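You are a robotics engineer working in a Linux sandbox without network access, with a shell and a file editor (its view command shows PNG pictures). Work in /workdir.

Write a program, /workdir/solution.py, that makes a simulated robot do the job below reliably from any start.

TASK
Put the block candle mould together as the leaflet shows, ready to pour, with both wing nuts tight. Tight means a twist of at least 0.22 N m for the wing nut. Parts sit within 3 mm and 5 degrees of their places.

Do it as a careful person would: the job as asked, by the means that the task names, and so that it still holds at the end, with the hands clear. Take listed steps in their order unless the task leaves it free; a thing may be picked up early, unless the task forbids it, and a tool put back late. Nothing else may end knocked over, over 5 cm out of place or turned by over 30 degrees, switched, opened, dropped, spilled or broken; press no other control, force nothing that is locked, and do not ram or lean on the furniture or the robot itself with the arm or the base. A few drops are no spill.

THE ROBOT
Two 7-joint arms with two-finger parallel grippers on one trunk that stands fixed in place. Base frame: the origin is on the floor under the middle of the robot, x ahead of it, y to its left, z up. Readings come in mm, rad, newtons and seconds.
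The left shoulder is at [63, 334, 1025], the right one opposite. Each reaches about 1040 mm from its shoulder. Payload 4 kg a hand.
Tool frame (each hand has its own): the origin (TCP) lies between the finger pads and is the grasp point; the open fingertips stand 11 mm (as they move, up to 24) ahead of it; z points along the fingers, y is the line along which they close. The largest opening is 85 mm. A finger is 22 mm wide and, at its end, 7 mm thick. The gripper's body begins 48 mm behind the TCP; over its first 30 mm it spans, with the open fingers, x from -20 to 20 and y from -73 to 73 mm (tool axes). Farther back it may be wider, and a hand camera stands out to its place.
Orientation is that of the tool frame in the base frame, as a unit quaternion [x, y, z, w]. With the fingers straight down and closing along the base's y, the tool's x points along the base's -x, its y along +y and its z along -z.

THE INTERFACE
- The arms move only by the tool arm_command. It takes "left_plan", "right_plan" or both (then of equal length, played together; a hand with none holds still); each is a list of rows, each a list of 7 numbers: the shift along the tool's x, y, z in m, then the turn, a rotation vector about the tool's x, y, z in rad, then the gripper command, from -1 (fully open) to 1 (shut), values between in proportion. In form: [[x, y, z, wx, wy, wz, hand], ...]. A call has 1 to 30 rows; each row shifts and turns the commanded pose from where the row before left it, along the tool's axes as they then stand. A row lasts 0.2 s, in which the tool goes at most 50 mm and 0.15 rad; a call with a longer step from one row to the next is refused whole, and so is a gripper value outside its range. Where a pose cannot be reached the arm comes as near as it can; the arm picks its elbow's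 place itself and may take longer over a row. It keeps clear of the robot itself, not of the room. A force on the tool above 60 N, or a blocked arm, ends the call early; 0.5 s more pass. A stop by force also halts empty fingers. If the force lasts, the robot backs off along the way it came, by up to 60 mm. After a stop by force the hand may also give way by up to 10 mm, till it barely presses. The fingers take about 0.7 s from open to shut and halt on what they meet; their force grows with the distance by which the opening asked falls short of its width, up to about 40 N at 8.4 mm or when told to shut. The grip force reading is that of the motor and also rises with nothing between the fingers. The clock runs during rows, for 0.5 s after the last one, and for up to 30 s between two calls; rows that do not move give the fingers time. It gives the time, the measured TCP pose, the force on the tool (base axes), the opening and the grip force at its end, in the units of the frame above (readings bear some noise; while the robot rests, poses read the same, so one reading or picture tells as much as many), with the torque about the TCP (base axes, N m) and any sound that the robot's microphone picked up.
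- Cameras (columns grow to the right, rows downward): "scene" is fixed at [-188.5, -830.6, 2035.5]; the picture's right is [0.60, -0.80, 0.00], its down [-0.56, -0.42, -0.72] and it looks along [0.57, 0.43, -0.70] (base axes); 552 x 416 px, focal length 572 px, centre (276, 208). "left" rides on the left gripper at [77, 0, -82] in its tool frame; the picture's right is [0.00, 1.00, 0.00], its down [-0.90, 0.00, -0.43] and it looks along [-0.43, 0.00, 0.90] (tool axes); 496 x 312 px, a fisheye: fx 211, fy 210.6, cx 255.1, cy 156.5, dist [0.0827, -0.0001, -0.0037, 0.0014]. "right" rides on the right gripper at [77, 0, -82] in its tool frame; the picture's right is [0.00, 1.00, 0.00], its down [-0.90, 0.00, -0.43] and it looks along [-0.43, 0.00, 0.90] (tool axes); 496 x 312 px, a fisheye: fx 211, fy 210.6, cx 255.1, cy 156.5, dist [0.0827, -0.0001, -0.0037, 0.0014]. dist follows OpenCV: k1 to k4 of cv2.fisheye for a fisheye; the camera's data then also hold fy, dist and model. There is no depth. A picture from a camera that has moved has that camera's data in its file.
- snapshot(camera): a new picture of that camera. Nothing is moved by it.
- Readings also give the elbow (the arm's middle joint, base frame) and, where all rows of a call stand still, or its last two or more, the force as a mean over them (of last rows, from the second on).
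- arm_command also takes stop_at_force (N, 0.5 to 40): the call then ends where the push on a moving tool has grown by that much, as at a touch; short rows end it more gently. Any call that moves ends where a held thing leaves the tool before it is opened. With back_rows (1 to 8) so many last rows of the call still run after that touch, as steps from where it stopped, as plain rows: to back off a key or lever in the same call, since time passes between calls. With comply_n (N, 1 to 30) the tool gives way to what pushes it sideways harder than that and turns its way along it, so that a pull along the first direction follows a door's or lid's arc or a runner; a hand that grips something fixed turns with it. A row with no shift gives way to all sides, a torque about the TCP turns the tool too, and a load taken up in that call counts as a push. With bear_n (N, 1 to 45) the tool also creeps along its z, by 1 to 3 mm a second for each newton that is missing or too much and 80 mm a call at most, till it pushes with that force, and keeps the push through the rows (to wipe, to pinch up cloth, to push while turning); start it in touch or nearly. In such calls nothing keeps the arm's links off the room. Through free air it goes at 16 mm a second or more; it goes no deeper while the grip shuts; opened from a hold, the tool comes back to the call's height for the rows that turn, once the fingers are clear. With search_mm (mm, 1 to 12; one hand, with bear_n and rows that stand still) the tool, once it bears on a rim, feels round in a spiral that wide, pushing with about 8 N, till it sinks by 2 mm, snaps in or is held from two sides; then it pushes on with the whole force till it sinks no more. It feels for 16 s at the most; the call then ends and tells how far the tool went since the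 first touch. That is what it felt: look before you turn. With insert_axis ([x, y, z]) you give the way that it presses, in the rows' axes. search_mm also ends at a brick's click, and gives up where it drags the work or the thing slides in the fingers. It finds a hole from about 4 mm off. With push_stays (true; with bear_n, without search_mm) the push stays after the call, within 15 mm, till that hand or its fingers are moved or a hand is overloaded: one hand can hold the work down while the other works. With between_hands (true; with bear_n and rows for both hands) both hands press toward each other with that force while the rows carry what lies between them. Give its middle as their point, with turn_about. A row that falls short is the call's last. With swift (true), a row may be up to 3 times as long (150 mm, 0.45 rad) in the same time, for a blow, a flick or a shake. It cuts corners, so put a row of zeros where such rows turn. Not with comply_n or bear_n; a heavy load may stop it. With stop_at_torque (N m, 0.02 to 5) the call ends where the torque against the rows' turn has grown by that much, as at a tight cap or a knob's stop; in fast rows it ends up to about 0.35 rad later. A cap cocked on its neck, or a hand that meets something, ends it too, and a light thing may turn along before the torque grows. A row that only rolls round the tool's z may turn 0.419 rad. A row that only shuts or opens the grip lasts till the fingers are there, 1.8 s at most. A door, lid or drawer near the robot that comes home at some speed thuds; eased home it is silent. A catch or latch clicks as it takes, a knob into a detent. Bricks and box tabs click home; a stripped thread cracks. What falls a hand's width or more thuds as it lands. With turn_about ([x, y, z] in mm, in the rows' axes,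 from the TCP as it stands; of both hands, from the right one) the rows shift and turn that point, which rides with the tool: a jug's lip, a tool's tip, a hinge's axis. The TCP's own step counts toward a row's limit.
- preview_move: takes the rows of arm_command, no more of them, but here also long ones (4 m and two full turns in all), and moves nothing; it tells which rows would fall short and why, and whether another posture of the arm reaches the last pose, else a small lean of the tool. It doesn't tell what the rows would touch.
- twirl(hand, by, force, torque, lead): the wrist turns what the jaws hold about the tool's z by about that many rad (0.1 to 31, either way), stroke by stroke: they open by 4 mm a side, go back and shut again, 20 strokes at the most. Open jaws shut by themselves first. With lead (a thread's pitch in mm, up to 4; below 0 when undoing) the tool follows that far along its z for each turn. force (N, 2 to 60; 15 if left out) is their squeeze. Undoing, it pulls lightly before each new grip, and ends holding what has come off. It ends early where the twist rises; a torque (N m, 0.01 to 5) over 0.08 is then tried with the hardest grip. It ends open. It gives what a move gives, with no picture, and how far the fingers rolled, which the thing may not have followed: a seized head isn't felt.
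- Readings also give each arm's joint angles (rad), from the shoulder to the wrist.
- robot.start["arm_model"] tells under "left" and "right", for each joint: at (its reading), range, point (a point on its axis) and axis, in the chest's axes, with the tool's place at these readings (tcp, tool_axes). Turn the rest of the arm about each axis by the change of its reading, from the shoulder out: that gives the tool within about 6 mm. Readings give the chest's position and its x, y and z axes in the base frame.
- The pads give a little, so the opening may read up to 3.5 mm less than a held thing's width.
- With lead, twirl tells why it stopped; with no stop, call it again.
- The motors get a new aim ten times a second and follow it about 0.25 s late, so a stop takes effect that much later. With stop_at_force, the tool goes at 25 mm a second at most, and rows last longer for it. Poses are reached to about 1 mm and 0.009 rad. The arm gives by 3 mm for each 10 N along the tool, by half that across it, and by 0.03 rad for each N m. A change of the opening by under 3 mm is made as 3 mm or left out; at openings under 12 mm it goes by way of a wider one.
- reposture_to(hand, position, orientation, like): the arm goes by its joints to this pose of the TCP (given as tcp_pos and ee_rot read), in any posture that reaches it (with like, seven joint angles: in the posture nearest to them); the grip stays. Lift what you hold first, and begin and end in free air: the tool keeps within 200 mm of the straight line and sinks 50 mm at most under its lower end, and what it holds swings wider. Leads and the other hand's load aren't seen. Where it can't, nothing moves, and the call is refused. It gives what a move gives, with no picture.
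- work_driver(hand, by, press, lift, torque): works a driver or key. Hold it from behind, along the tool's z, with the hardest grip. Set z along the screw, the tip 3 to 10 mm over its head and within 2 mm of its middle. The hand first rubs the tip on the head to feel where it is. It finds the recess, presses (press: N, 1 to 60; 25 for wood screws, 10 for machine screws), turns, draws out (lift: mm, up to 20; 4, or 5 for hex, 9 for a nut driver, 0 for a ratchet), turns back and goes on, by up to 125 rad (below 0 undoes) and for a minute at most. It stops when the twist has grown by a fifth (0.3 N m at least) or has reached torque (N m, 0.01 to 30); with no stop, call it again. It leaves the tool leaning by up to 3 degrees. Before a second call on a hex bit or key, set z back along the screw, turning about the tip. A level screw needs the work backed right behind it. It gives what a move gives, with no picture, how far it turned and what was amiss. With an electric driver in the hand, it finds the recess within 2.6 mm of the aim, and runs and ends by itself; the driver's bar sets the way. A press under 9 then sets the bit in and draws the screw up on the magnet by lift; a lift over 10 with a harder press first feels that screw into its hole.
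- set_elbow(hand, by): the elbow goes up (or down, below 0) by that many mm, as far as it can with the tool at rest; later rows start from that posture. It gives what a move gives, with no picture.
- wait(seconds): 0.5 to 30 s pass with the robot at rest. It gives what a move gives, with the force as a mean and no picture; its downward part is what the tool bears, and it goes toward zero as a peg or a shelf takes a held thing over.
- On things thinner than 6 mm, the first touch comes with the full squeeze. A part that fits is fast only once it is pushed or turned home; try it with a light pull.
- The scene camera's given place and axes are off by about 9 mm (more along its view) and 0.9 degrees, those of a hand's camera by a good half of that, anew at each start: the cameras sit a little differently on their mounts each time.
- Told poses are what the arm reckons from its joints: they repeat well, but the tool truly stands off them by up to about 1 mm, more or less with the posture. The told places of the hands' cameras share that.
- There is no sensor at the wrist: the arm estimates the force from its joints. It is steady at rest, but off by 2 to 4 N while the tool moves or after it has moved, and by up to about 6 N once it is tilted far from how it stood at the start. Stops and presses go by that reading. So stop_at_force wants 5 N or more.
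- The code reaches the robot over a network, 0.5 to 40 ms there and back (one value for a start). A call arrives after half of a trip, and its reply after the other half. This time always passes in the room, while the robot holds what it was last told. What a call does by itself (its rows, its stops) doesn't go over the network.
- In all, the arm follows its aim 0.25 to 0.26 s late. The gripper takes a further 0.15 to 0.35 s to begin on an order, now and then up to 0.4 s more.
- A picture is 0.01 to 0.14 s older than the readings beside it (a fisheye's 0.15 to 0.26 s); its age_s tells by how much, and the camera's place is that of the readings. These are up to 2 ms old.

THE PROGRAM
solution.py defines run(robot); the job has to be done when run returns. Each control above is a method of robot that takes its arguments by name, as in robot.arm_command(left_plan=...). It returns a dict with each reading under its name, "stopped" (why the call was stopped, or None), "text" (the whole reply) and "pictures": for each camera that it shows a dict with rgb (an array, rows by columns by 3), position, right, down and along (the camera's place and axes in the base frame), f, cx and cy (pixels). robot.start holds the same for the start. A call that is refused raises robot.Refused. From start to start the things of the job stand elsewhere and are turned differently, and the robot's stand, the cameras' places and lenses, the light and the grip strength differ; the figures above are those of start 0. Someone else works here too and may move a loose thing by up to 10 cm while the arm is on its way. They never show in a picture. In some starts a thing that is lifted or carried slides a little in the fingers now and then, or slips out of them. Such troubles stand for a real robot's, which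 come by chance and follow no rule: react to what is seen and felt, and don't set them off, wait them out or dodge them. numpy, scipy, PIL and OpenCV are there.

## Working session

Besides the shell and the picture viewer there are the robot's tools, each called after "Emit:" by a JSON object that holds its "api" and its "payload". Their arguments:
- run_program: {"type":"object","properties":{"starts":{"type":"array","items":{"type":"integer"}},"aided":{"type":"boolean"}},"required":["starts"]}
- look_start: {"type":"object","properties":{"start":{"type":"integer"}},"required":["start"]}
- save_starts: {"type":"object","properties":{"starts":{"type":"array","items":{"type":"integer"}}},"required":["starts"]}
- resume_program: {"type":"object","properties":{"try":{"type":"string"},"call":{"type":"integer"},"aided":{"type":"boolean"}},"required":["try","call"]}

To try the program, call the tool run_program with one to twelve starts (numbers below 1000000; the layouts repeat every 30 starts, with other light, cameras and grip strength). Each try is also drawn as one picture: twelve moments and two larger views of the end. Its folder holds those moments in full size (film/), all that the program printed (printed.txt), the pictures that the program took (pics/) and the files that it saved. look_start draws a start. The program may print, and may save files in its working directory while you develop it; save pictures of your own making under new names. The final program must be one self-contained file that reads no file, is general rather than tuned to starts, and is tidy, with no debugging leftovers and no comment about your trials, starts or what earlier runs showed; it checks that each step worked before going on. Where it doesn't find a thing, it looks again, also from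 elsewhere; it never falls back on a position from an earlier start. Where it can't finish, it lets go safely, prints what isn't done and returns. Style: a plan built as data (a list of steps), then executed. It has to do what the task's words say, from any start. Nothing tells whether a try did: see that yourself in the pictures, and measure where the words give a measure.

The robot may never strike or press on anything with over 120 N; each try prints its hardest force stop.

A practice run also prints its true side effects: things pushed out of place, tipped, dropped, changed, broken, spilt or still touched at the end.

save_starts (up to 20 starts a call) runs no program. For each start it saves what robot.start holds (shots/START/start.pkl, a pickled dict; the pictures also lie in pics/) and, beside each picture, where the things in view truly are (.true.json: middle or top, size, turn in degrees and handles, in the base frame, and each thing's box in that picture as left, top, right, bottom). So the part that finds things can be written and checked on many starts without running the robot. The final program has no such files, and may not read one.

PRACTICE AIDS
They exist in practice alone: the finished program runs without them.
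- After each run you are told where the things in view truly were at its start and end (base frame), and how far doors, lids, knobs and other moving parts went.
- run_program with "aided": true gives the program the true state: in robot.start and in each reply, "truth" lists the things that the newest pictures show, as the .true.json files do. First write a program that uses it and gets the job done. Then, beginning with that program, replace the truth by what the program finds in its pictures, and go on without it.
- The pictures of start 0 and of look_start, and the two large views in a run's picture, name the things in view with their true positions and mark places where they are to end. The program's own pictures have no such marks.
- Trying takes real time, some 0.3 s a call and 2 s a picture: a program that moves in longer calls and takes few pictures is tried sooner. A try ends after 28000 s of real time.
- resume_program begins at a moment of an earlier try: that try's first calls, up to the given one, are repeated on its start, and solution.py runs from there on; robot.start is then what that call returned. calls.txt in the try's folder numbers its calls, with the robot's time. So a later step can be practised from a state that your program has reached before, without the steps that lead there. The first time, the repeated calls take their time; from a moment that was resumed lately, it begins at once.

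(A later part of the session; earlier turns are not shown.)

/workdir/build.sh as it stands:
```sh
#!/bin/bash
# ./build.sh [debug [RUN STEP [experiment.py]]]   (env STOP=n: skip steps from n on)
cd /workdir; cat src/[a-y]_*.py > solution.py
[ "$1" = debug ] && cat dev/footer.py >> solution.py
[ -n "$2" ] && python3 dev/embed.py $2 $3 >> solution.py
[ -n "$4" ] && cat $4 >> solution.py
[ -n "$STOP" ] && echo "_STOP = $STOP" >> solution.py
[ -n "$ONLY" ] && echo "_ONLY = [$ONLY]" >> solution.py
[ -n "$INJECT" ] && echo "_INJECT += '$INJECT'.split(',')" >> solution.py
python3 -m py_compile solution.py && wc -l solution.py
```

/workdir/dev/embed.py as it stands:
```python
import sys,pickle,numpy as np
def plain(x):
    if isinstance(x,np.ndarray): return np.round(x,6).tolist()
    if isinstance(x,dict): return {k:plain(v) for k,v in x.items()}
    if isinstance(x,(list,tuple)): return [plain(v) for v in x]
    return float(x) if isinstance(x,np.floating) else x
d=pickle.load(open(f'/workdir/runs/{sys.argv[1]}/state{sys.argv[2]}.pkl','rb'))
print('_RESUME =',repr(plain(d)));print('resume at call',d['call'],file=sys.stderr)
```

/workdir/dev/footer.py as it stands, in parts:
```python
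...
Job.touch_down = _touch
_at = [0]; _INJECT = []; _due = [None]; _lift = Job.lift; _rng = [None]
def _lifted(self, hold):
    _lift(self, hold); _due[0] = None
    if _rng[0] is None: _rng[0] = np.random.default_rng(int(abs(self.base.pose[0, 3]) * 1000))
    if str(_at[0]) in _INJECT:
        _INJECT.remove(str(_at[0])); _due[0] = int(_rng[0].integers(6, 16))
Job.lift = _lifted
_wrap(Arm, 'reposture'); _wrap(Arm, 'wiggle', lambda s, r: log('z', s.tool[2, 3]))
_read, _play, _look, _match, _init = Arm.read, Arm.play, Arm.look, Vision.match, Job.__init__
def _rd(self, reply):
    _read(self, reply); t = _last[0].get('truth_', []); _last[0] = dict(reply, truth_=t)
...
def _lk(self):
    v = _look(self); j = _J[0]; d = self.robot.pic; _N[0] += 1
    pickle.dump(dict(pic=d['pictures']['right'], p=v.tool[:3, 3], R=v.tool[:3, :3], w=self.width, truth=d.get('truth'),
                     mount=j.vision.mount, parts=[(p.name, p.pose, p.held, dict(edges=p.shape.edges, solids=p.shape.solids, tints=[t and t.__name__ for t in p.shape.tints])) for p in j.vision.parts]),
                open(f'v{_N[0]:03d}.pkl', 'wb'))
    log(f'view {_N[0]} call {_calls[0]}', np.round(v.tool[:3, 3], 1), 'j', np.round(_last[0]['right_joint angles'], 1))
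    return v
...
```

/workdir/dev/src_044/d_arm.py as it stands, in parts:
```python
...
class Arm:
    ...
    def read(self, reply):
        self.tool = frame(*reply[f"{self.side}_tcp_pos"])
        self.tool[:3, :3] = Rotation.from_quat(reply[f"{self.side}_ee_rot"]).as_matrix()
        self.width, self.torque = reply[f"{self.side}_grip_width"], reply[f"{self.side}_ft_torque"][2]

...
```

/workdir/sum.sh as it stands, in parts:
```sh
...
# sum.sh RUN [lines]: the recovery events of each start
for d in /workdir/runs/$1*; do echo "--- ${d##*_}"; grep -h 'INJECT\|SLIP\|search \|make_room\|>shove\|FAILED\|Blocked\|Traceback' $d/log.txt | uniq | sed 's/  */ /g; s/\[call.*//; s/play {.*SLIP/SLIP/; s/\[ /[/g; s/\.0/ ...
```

```bash
cd /workdir && python3 - <<'E'
s=open('dev/footer.py').read()
s=s.replace("""        _INJECT.remove(str(_at[0])); _due[0] = int(_rng[0].integers(6, 16))
""","""        _INJECT.remove(str(_at[0])); _due[0] = int(_rng[0].integers(6, 16))
    _looks[0] = 0
    if f'{_at[0]}m' in _INJECT:
        _INJECT.remove(f'{_at[0]}m'); _looks[0] = int(_rng[0].integers(1, 3)) * (_rng[0].random() < 0.6)
""").replace("_at = [0]; _INJECT = [];","_at = [0]; _looks = [0]; _INJECT = [];")
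s=s.replace("    v = _look(self); j = _J[0];","    if _looks[0] and self.loaded:\n        _looks[0] -= 1\n        if not _looks[0]: _due[0] = 0\n    v = _look(self); j = _J[0];")
open('dev/footer.py','w').write(s)
E
ONLY=2,3,4,5,6,7,8,9,10,11,12 INJECT=2m,3m,4m,5m,6m,8m,9m,11m,12m ./build.sh debug
```

```text
1926 solution.py
```

Emit:
{"api": "run_program", "payload": {"starts": [61,63,66,68,73,76,83,87], "aided": true}}

```text
start 61: the program ran to its end; ended at 5164 s after 3437 calls; force stops 0; side effects: mould pin on the floor; picture: runs/045_start61/film.png
truly, at the start (base frame, mm): mould base middle [612.0, -222.0, 967.0], turned -79.0 degrees; mould seal middle [637.0, -79.0, 906.0], turned -93.0 degrees; mould half middle [665.0, 23.0, 945.0], turned -100.0 degrees; mould half middle [672.0, 144.0, 945.0], turned 91.0 degrees; wide clamp band middle [536.0, -67.0, 907.0], turned -98.0 degrees; narrow clamp band middle [573.0, 58.0, 907.0], turned -89.0 degrees; mould bridge middle [582.0, -466.0, 921.0], turned -111.0 degrees; wick pin middle [730.0, -470.0, 968.0], turned -111.0 degrees; filling funnel middle [698.0, -554.0, 963.0], turned -111.0 degrees; wing nut middle [659.0, -447.0, 918.0], turned -119.0 degrees; wing nut middle [627.0, -532.0, 918.0], turned -103.0 degrees; leaflet middle [820.0, 89.0, 1033.0], turned -87.0 degrees; fittings rack middle [647.0, -491.0, 922.0], turned -111.0 degrees
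truly, at the end (base frame, mm): mould base middle [612.0, -222.0, 967.0], turned -79.0 degrees; mould seal middle [613.0, -223.0, 922.0], turned -79.0 degrees; mould half middle [610.0, -211.0, 947.0], turned -79.0 degrees; mould half middle [656.0, 134.0, 945.0], turned 81.0 degrees; wide clamp band middle [596.0, -86.0, 907.0], turned -98.0 degrees; narrow clamp band middle [616.0, -245.0, 959.0], turned 101.0 degrees; mould bridge middle [612.0, -222.0, 1015.0], turned -78.0 degrees; wick pin middle [-18.0, -328.0, 4.0], turned -155.0 degrees; filling funnel middle [561.0, -218.0, 930.0], turned -35.0 degrees; wing nut middle [601.0, -165.0, 1037.0], turned 41.0 degrees; wing nut middle [623.0, -279.0, 1037.0], turned 9.0 degrees; fittings rack middle [647.0, -491.0, 922.0], turned -111.0 degrees
truly, parts that move: top black chest drawer slides from 0 (shut) to 353 (open) mm: 0 at the start, 0 to 0 on the way, -0 at the end; second black chest drawer slides from 0 (shut) to 353 (open) mm: 0 at the start, 0 to 0 on the way, 0 at the end
FAILED 3 the half can't be found
FAILED 4 the half can't be brought to its place
FAILED 5 there is no room to take the wide band
FAILED 6 the base can't be found
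FAILED 8 the bridge can't be brought to its place
FAILED 9 the base can't be found
FAILED 10 the nut can't be brought to its place
FAILED 11 the pin can't be found
FAILED 12 the base can't be found
The mould is ready to pour.

start 63: the program ran to its end; ended at 2596 s after 1712 calls; force stops 0; side effects: mould band slim on the floor; mould pin on the floor; mould funnel on the floor; picture: runs/045_start63/film.png
truly, at the start (base frame, mm): mould base middle [646.0, -240.0, 967.0], turned -89.0 degrees; mould seal middle [678.0, -69.0, 906.0], turned -97.0 degrees; mould half middle [656.0, 66.0, 945.0], turned -61.0 degrees; mould half middle [662.0, 150.0, 945.0], turned 115.0 degrees; wide clamp band middle [561.0, -98.0, 907.0], turned -123.0 degrees; narrow clamp band middle [569.0, 11.0, 907.0], turned -63.0 degrees; mould bridge middle [598.0, -482.0, 921.0], turned -103.0 degrees; wick pin middle [745.0, -466.0, 968.0], turned -103.0 degrees; filling funnel middle [725.0, -553.0, 963.0], turned -103.0 degrees; wing nut middle [671.0, -453.0, 918.0], turned -111.0 degrees; wing nut middle [651.0, -541.0, 918.0], turned -95.0 degrees; fittings rack middle [666.0, -498.0, 922.0], turned -103.0 degrees; leaflet middle [835.0, 100.0, 1033.0], turned -90.0 degrees
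truly, at the end (base frame, mm): mould base middle [646.0, -240.0, 967.0], turned -90.0 degrees; mould seal middle [646.0, -240.0, 922.0], turned -90.0 degrees; mould half middle [645.0, -229.0, 947.0], turned -90.0 degrees; mould half middle [647.0, -253.0, 991.0], turned 90.0 degrees; wide clamp band middle [730.0, -210.0, 915.0], turned 83.0 degrees; narrow clamp band middle [314.0, -311.0, 7.0], turned 172.0 degrees; mould bridge middle [646.0, -239.0, 1017.0], turned -90.0 degrees; wick pin middle [210.0, -358.0, 4.0], turned 12.0 degrees; filling funnel middle [84.0, -195.0, 60.0], turned -20.0 degrees; wing nut middle [644.0, -185.0, 1038.0], turned 178.0 degrees; wing nut middle [646.0, -298.0, 1037.0], turned 4.0 degrees; fittings rack middle [656.0, -496.0, 922.0], turned -101.0 degrees
truly, parts that move: top black chest drawer slides from 0 (shut) to 353 (open) mm: 0 at the start, 0 to 0 on the way, 0 at the end; second black chest drawer slides from 0 (shut) to 353 (open) mm: 0 at the start, 0 to 0 on the way, 0 at the end
FAILED 3 the base can't be found
FAILED 4 the half can't be found
FAILED 5 the base can't be found
FAILED 6 there is no room to take the narrow band
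FAILED 8 the base can't be found
FAILED 9 the base can't be found
FAILED 10 the base can't be found
FAILED 11 the pin can't be found
FAILED 12 the funnel can't be found
The mould is ready to pour.

start 66: the program ran to its end; ended at 2510 s after 1611 calls; force stops 0; side effects: none; picture: runs/045_start66/film.png
truly, at the start (base frame, mm): mould base middle [625.0, -223.0, 967.0], turned -89.0 degrees; mould seal middle [640.0, -73.0, 906.0], turned -89.0 degrees; mould half middle [638.0, 53.0, 945.0], turned -83.0 degrees; mould half middle [560.0, 163.0, 945.0], turned 75.0 degrees; wide clamp band middle [566.0, -76.0, 907.0], turned -80.0 degrees; narrow clamp band middle [556.0, 87.0, 907.0], turned -109.0 degrees; mould bridge middle [562.0, -452.0, 921.0], turned -97.0 degrees; wick pin middle [707.0, -420.0, 968.0], turned -97.0 degrees; filling funnel middle [696.0, -509.0, 963.0], turned -97.0 degrees; wing nut middle [632.0, -415.0, 918.0], turned -105.0 degrees; wing nut middle [621.0, -504.0, 918.0], turned -89.0 degrees; fittings rack middle [632.0, -460.0, 922.0], turned -97.0 degrees; leaflet middle [808.0, 56.0, 1033.0], turned -94.0 degrees
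truly, at the end (base frame, mm): mould base middle [625.0, -223.0, 967.0], turned -89.0 degrees; mould seal middle [625.0, -223.0, 922.0], turned -90.0 degrees; mould half middle [627.0, -252.0, 967.0], turned -90.0 degrees; mould half middle [624.0, -217.0, 966.0], turned 89.0 degrees; wide clamp band middle [624.0, -221.0, 990.0], turned -90.0 degrees; narrow clamp band middle [538.0, -211.0, 907.0], turned -76.0 degrees; mould bridge middle [624.0, -223.0, 1019.0], turned -89.0 degrees; wick pin middle [79.0, -171.0, 50.0], turned -91.0 degrees; filling funnel middle [617.0, -226.0, 1041.0], turned 173.0 degrees; wing nut middle [624.0, -165.0, 1031.0], turned -112.0 degrees; wing nut middle [625.0, -260.0, 1032.0], turned 0.0 degrees; fittings rack middle [632.0, -461.0, 922.0], turned -97.0 degrees
truly, parts that move: top black chest drawer slides from 0 (shut) to 353 (open) mm: 0 at the start, 0 to 0 on the way, -0 at the end; second black chest drawer slides from 0 (shut) to 353 (open) mm: 0 at the start, 0 to 0 on the way, 0 at the end
FAILED 5 the base can't be found
FAILED 6 the base can't be found
FAILED 8 there is no room to take the bridge
FAILED 9 the base can't be found
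FAILED 11 there is no room to take the pin
FAILED 12 the base can't be found
The mould is ready to pour.

start 68: the program ran to its end; ended at 1374 s after 888 calls; force stops 0; side effects: none; picture: runs/045_start68/film.png
truly, at the start (base frame, mm): mould base middle [637.0, -226.0, 967.0], turned -87.0 degrees; mould seal middle [655.0, -58.0, 906.0], turned -91.0 degrees; mould half middle [655.0, 53.0, 945.0], turned -71.0 degrees; mould half middle [641.0, 155.0, 945.0], turned 121.0 degrees; wide clamp band middle [570.0, -74.0, 907.0], turned -102.0 degrees; narrow clamp band middle [559.0, 58.0, 907.0], turned -51.0 degrees; mould bridge middle [565.0, -502.0, 921.0], turned -81.0 degrees; wick pin middle [695.0, -431.0, 968.0], turned -81.0 degrees; filling funnel middle [709.0, -519.0, 963.0], turned -81.0 degrees; wing nut middle [622.0, -447.0, 918.0], turned -89.0 degrees; wing nut middle [636.0, -536.0, 918.0], turned -73.0 degrees; leaflet middle [808.0, 94.0, 1033.0], turned -88.0 degrees
truly, at the end (base frame, mm): mould base middle [636.0, -226.0, 967.0], turned -87.0 degrees; mould seal middle [636.0, -226.0, 922.0], turned -87.0 degrees; mould half middle [637.0, -240.0, 965.0], turned -88.0 degrees; mould half middle [636.0, -212.0, 965.0], turned 92.0 degrees; wide clamp band middle [637.0, -226.0, 955.0], turned -88.0 degrees; narrow clamp band middle [636.0, -226.0, 989.0], turned -88.0 degrees; mould bridge middle [636.0, -226.0, 1015.0], turned -88.0 degrees; wick pin middle [637.0, -226.0, 980.0], turned -102.0 degrees; filling funnel middle [637.0, -240.0, 1040.0], turned -56.0 degrees; wing nut middle [639.0, -284.0, 1031.0], turned -38.0 degrees; wing nut middle [634.0, -168.0, 1031.0], turned -37.0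 degrees; fittings rack middle [634.0, -491.0, 922.0], turned -81.0 degrees
truly, parts that move: top black chest drawer slides from 0 (shut) to 353 (open) mm: 0 at the start, 0 to 0 on the way, 0 at the end; second black chest drawer slides from 0 (shut) to 353 (open) mm: 0 at the start, 0 to 0 on the way, 0 at the end
FAILED 8 there is no room to take the bridge
The mould is ready to pour.

start 73: the program ran to its end; ended at 2618 s after 1741 calls; force stops 0; side effects: none; picture: runs/045_start73/film.png
truly, at the start (base frame, mm): mould base middle [706.0, -231.0, 967.0], turned -103.0 degrees; mould seal middle [575.0, -146.0, 906.0], turned -108.0 degrees; mould half middle [636.0, 38.0, 945.0], turned -82.0 degrees; mould half middle [651.0, 164.0, 945.0], turned 116.0 degrees; wide clamp band middle [536.0, -46.0, 907.0], turned -92.0 degrees; narrow clamp band middle [564.0, 59.0, 907.0], turned -100.0 degrees; mould bridge middle [569.0, -481.0, 921.0], turned -84.0 degrees; wick pin middle [703.0, -418.0, 968.0], turned -84.0 degrees; filling funnel middle [712.0, -507.0, 963.0], turned -84.0 degrees; wing nut middle [629.0, -430.0, 918.0], turned -92.0 degrees; wing nut middle [638.0, -519.0, 918.0], turned -76.0 degrees; leaflet middle [821.0, 97.0, 1033.0], turned -92.0 degrees; fittings rack middle [638.0, -474.0, 922.0], turned -84.0 degrees; top black chest drawer middle [649.0, -190.0, 765.0], slid to 0.0 (shut 0.0, open 353.0)
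truly, at the end (base frame, mm): mould base middle [679.0, -232.0, 967.0], turned -86.0 degrees; mould seal middle [679.0, -232.0, 922.0], turned -87.0 degrees; mould half middle [680.0, -246.0, 965.0], turned -86.0 degrees; mould half middle [678.0, -218.0, 965.0], turned 94.0 degrees; wide clamp band middle [679.0, -232.0, 955.0], turned -86.0 degrees; narrow clamp band middle [679.0, -232.0, 989.0], turned -87.0 degrees; mould bridge middle [679.0, -233.0, 1015.0], turned -86.0 degrees; wick pin middle [471.0, -58.0, 898.0], turned 38.0 degrees; filling funnel middle [680.0, -246.0, 1040.0], turned -51.0 degrees; wing nut middle [675.0, -174.0, 1037.0], turned 20.0 degrees; wing nut middle [683.0, -290.0, 1031.0], turned -38.0 degrees; fittings rack middle [638.0, -474.0, 922.0], turned -84.0 degrees
truly, parts that move: top black chest drawer slides from 0 (shut) to 353 (open) mm: 0 at the start, 0 to 0 on the way, 0 at the end; second black chest drawer slides from 0 (shut) to 353 (open) mm: 0 at the start, 0 to 0 on the way, 0 at the end; window handle turns from 0 (shut) to 90 (open) degrees: 0 at the start, 0 to 0 on the way, 0 at the end
FAILED 7 the base stands too far away
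FAILED 8 there is no room to take the bridge
FAILED 9 the nut can't be found
FAILED 11 there is no room to take the pin
The mould is ready to pour.

start 76: the program ran to its end; ended at 1492 s after 1011 calls; force stops 0; side effects: none; picture: runs/045_start76/film.png
truly, at the start (base frame, mm): mould base middle [616.0, -218.0, 967.0], turned -102.0 degrees; mould seal middle [647.0, -58.0, 906.0], turned -87.0 degrees; mould half middle [634.0, 43.0, 945.0], turned -88.0 degrees; mould half middle [636.0, 135.0, 945.0], turned 120.0 degrees; wide clamp band middle [540.0, -42.0, 907.0], turned -88.0 degrees; narrow clamp band middle [554.0, 41.0, 907.0], turned -71.0 degrees; mould bridge middle [559.0, -471.0, 921.0], turned -95.0 degrees; wick pin middle [703.0, -434.0, 968.0], turned -95.0 degrees; filling funnel middle [696.0, -523.0, 963.0], turned -95.0 degrees; wing nut middle [628.0, -432.0, 918.0], turned -103.0 degrees; wing nut middle [620.0, -521.0, 918.0], turned -87.0 degrees; fittings rack middle [629.0, -477.0, 922.0], turned -95.0 degrees; leaflet middle [806.0, -8.0, 1033.0], turned -89.0 degrees
truly, at the end (base frame, mm): mould base middle [616.0, -218.0, 967.0], turned -102.0 degrees; mould seal middle [616.0, -219.0, 922.0], turned -102.0 degrees; mould half middle [613.0, -233.0, 965.0], turned -101.0 degrees; mould half middle [619.0, -205.0, 965.0], turned 78.0 degrees; wide clamp band middle [617.0, -219.0, 955.0], turned -101.0 degrees; narrow clamp band middle [617.0, -218.0, 989.0], turned -101.0 degrees; mould bridge middle [617.0, -218.0, 1015.0], turned -102.0 degrees; wick pin middle [616.0, -218.0, 980.0], turned -78.0 degrees; filling funnel middle [614.0, -231.0, 1040.0], turned -40.0 degrees;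 wing nut middle [604.0, -275.0, 1031.0], turned -29.0 degrees; wing nut middle [627.0, -162.0, 1037.0], turned 19.0 degrees; fittings rack middle [629.0, -477.0, 922.0], turned -95.0 degrees
truly, parts that move: top black chest drawer slides from 0 (shut) to 353 (open) mm: 0 at the start, 0 to 0 on the way, 0 at the end; second black chest drawer slides from 0 (shut) to 353 (open) mm: 0 at the start, 0 to 0 on the way, 0 at the end
FAILED 10 the nut can't be found
The mould is ready to pour.

start 83: the program ran to its end; ended at 2544 s after 1685 calls; force stops 0; side effects: mould band slim on the floor; mould pin on the floor; picture: runs/045_start83/film.png
truly, at the start (base frame, mm): mould base middle [624.0, -205.0, 967.0], turned -80.0 degrees; mould seal middle [665.0, -34.0, 906.0], turned -89.0 degrees; mould half middle [647.0, 42.0, 945.0], turned -70.0 degrees; mould half middle [633.0, 172.0, 945.0], turned 93.0 degrees; wide clamp band middle [567.0, -49.0, 907.0], turned -97.0 degrees; narrow clamp band middle [539.0, 124.0, 907.0], turned -78.0 degrees; mould bridge middle [608.0, -504.0, 921.0], turned -85.0 degrees; filling funnel middle [751.0, -531.0, 963.0], turned -85.0 degrees; wing nut middle [669.0, -453.0, 918.0], turned -93.0 degrees; wing nut middle [677.0, -543.0, 918.0], turned -77.0 degrees; leaflet middle [825.0, 91.0, 1033.0], turned -90.0 degrees
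truly, at the end (base frame, mm): mould base middle [624.0, -205.0, 967.0], turned -80.0 degrees; mould seal middle [625.0, -205.0, 922.0], turned -80.0 degrees; mould half middle [628.0, -224.0, 966.0], turned -80.0 degrees; mould half middle [622.0, -191.0, 965.0], turned 100.0 degrees; wide clamp band middle [609.0, -167.0, 977.0], turned 100.0 degrees; narrow clamp band middle [-388.0, -159.0, 7.0], turned 64.0 degrees; mould bridge middle [625.0, -204.0, 1015.0], turned -80.0 degrees; filling funnel middle [627.0, -217.0, 1040.0], turned -77.0 degrees; wing nut middle [531.0, 5.0, 907.0], turned -79.0 degrees; wing nut middle [635.0, -262.0, 1037.0], turned 13.0 degrees; fittings rack middle [679.0, -497.0, 922.0], turned -85.0 degrees
truly, parts that move: top black chest drawer slides from 0 (shut) to 353 (open) mm: 0 at the start, 0 to 0 on the way, -0 at the end; second black chest drawer slides from 0 (shut) to 353 (open) mm: 0 at the start, 0 to 0 on the way, 0 at the end; window handle turns from 0 (shut) to 90 (open) degrees: 0 at the start, 0 to 0 on the way, 0 at the end
FAILED 4 the half can't be found
FAILED 5 the base can't be found
FAILED 6 the base can't be found
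FAILED 8 there is no room to take the bridge
FAILED 9 the base can't be found
FAILED 10 there is no room to take the nut
FAILED 11 the pin can't be found
The mould is ready to pour.

start 87: the program ran to its end; ended at 5319 s after 3443 calls; force stops 0; side effects: none; picture: runs/045_start87/film.png
truly, at the start (base frame, mm): mould base middle [622.0, -219.0, 967.0], turned -92.0 degrees; mould seal middle [633.0, -21.0, 906.0], turned -75.0 degrees; mould half middle [634.0, 69.0, 945.0], turned -74.0 degrees; mould half middle [590.0, 156.0, 945.0], turned 67.0 degrees; wide clamp band middle [549.0, -6.0, 907.0], turned -77.0 degrees; narrow clamp band middle [553.0, 77.0, 907.0], turned -85.0 degrees; mould bridge middle [599.0, -468.0, 921.0], turned -104.0 degrees; wick pin middle [746.0, -452.0, 968.0], turned -104.0 degrees; filling funnel middle [725.0, -540.0, 963.0], turned -104.0 degrees; wing nut middle [672.0, -439.0, 918.0], turned -112.0 degrees; wing nut middle [651.0, -527.0, 918.0], turned -96.0 degrees
truly, at the end (base frame, mm): 
truly, parts that move: top black chest drawer slides from 0 (shut) to 353 (open) mm: 0 at the start, 0 to 0 on the way, 0 at the end; second black chest drawer slides from 0 (shut) to 353 (open) mm: 0 at the start, 0 to 0 on the way, 0 at the end
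FAILED 2 the seal can't be brought to its place
FAILED 3 the half can't be found
FAILED 4 the half can't be found
FAILED 5 there is no room to take the wide band
FAILED 6 the narrow band can't be found
FAILED 8 there is no room to take the bridge
FAILED 11 there is no room to take the pin
FAILED 12 the funnel can't be brought to its place
The mould is ready to pour.
```

```bash
cd /workdir; for d in runs/045*; do echo "--- ${d##*_}"; sed '/FAILED/q' $d/log.txt | grep -h '=== step\|INJECT\|SLIP\|search \|make_room\|>shove\|FAILED\|Traceback' | awk '/=== step/{s=$3; next}{print "s"s" "$0}' | uniq | sed 's/  */ /g; s/\[call.*//; s/play {.*SLIP/SLIP/; s/\[ /[/g; s/\.0//g; s/\. / /g; s/\.\]/]/g; s/, / /g; s/\[(\[/T[/g; s/)\]$//' | cut -c1-125 | awk '/INJECT|FAILED|SLIP/{n=0} n++<4' | head -24; done
```

```text
--- start61
s3 INJECT half moved [-53 -267 156]
s3 search half m0.34 [620 -183] [608 -185.1 958.8] tilt 156 T[609 -205 956] 57) ([672 144 945] 0
s3 search half m00 [608 -199] T[609 -205 956] 57) ([672 144 945] 0
s3 search half m00 [760 -415] T[609 -205 956] 57) ([672 144 945] 0
s3 FAILED 3 the half can't be found
--- start63
s2 INJECT seal moved [-31 -170 156]
s2 search seal m0.85 [580 -245] [579.3 -246.9 920 ] tilt 155 T[580 -247 918] 155
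s2 >make_room 
s2 search seal m0.76 [639 -88] [639.4 -89.5 925.2] tilt 91 T[639 -89 927] 90
s3 INJECT half moved [-2 -327 43]
s3 search half m00 [763 -423] T[646 -221 958] 55) ([662 150 945] 0
s3 search half m00 [659 -203] T[646 -221 958] 55) ([662 150 945] 0
s3 search half m00 [767 -247] T[646 -221 958] 55) ([662 150 945] 0
s3 FAILED 3 the base can't be found
--- start66
s2 INJECT seal moved [-14 -150 43]
s4 INJECT half moved [67 -364 42]
s5 INJECT wide band moved [58 -147 157]
s5 search wide band m0.38 [616 -204] [622.5 -199.3 1015.6] tilt 71 T[624 -199 993] 70
s5 search wide band m0.41 [664 -216] [629.9 -210.8 1046.9] tilt 87 T[624 -199 993] 70
s5 search wide band m0.61 [596 -212] [624.9 -198.6 994.4] tilt 69 T[624 -199 993] 70
s5 FAILED 5 the base can't be found
--- start68
s2 INJECT seal moved [-18 -168 44]
s5 INJECT wide band moved [66 -152 157]
s5 search wide band m0.40 [466 -328] [440 -390.9 997.7] tilt 90 T[635 -226 982] 10
s5 search wide band m0.51 [626 -228] [618.4 -228 985.1] tilt 76 T[635 -226 982] 10
s5 search wide band m0.70 [614 -228] [634.3 -226.3 981.6] tilt 5 T[635 -226 982] 10
s8 INJECT bridge moved [72 276 139]
s8 search bridge m0.48 [803 -300] [850.4 -351.5 1014.4] tilt 48 T[637 -226 1015] 0
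s8 search bridge m0.35 [803 -288] [817.7 -239 1041.9] tilt 50 T[637 -226 1015] 0
s8 search bridge m0.48 [759 -396] [816.1 -437.9 1039.4] tilt 46 T[637 -226 1015] 0
s8 FAILED 8 there is no room to take the bridge
--- start73
s2 INJECT seal moved [130 -85 43]
s5 search wide band m0.73 [568 -136] [567.7 -136.7 907 ] tilt 0 T[567 -137 907] 0
s6 INJECT narrow band moved [141 -291 120]
s7 FAILED 7 the base stands too far away
--- start76
s2 INJECT seal moved [-31 -159 155]
s2 search seal m0.81 [611 -216] [614.7 -217.6 938.2] tilt 3 T[614 -218 936] 2
s2 >make_room 
s2 search seal m0.79 [634 -59] [633.2 -58.7 905.8] tilt 0 T[632 -59 906] 0
s6 INJECT narrow band moved [62 -260 121]
s6 search narrow band m0.92 [606 -220] [614.9 -217.5 923 ] tilt 0 T[615 -218 1009] 9
s6 search narrow band m0.84 [605 -220] [616.1 -218.2 1010 ] tilt 9 T[615 -218 1009] 9
s6 >make_room 
s9 INJECT nut moved [7 361 148]
s9 search nut m0.50 [622 -164] [627.9 -165.6 1033.6] tilt 92 T[628 -432 918] 0) ([627 -162 1037] 0
s9 search nut m0.36 [634 -156] [622.9 -162.9 1032 ] tilt 81 T[628 -432 918] 0) ([627 -162 1037] 0
s9 search nut m0.42 [646 -156] [636 -154.4 1035.9] tilt 131 T[628 -432 918] 0) ([627 -162 1037] 0
s10 FAILED 10 the nut can't be found
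--- start83
s2 search seal m0.82 [696 -66] [695 -66.4 905.8] tilt 0 T[694 -67 906] 0
s4 INJECT half moved [-11 -354 42]
s4 search half m0.42 [626 -210] [630.4 -223.5 1005.2] tilt 61 T[628 -228 967] 12) ([623 -196 968] 17
s4 search half m0.48 [642 -246] [631.1 -213.3 996.2] tilt 32 T[628 -228 967] 12) ([623 -196 968] 17
s4 search half m0.42 [630 -166] [633.7 -219.2 1003.5] tilt 149 T[628 -228 967] 12) ([623 -196 968] 17
s4 FAILED 4 the half can't be found
--- start87
s2 INJECT seal moved [-10 -196 155]
s2 search seal m0.69 [617 -216] [621.5 -214.3 928.7] tilt 17 T[622 -214 931] 17
s2 >make_room 
s2 search seal m0.77 [619 -215] [621.9 -214.2 933.1] tilt 17 T[622 -214 931] 17
s2 FAILED 2 the seal can't be brought to its place
```

```bash
cd /workdir && ./build.sh && awk 'length>120' solution.py | head; wc solution.py; grep -n "INJECT\|ONLY\|_EXP\|pickle\|open(" solution.py | head; diff -r src dev/src_044 && echo same
```

```text
1769 solution.py
 1769 11282 90053 solution.py
same
```

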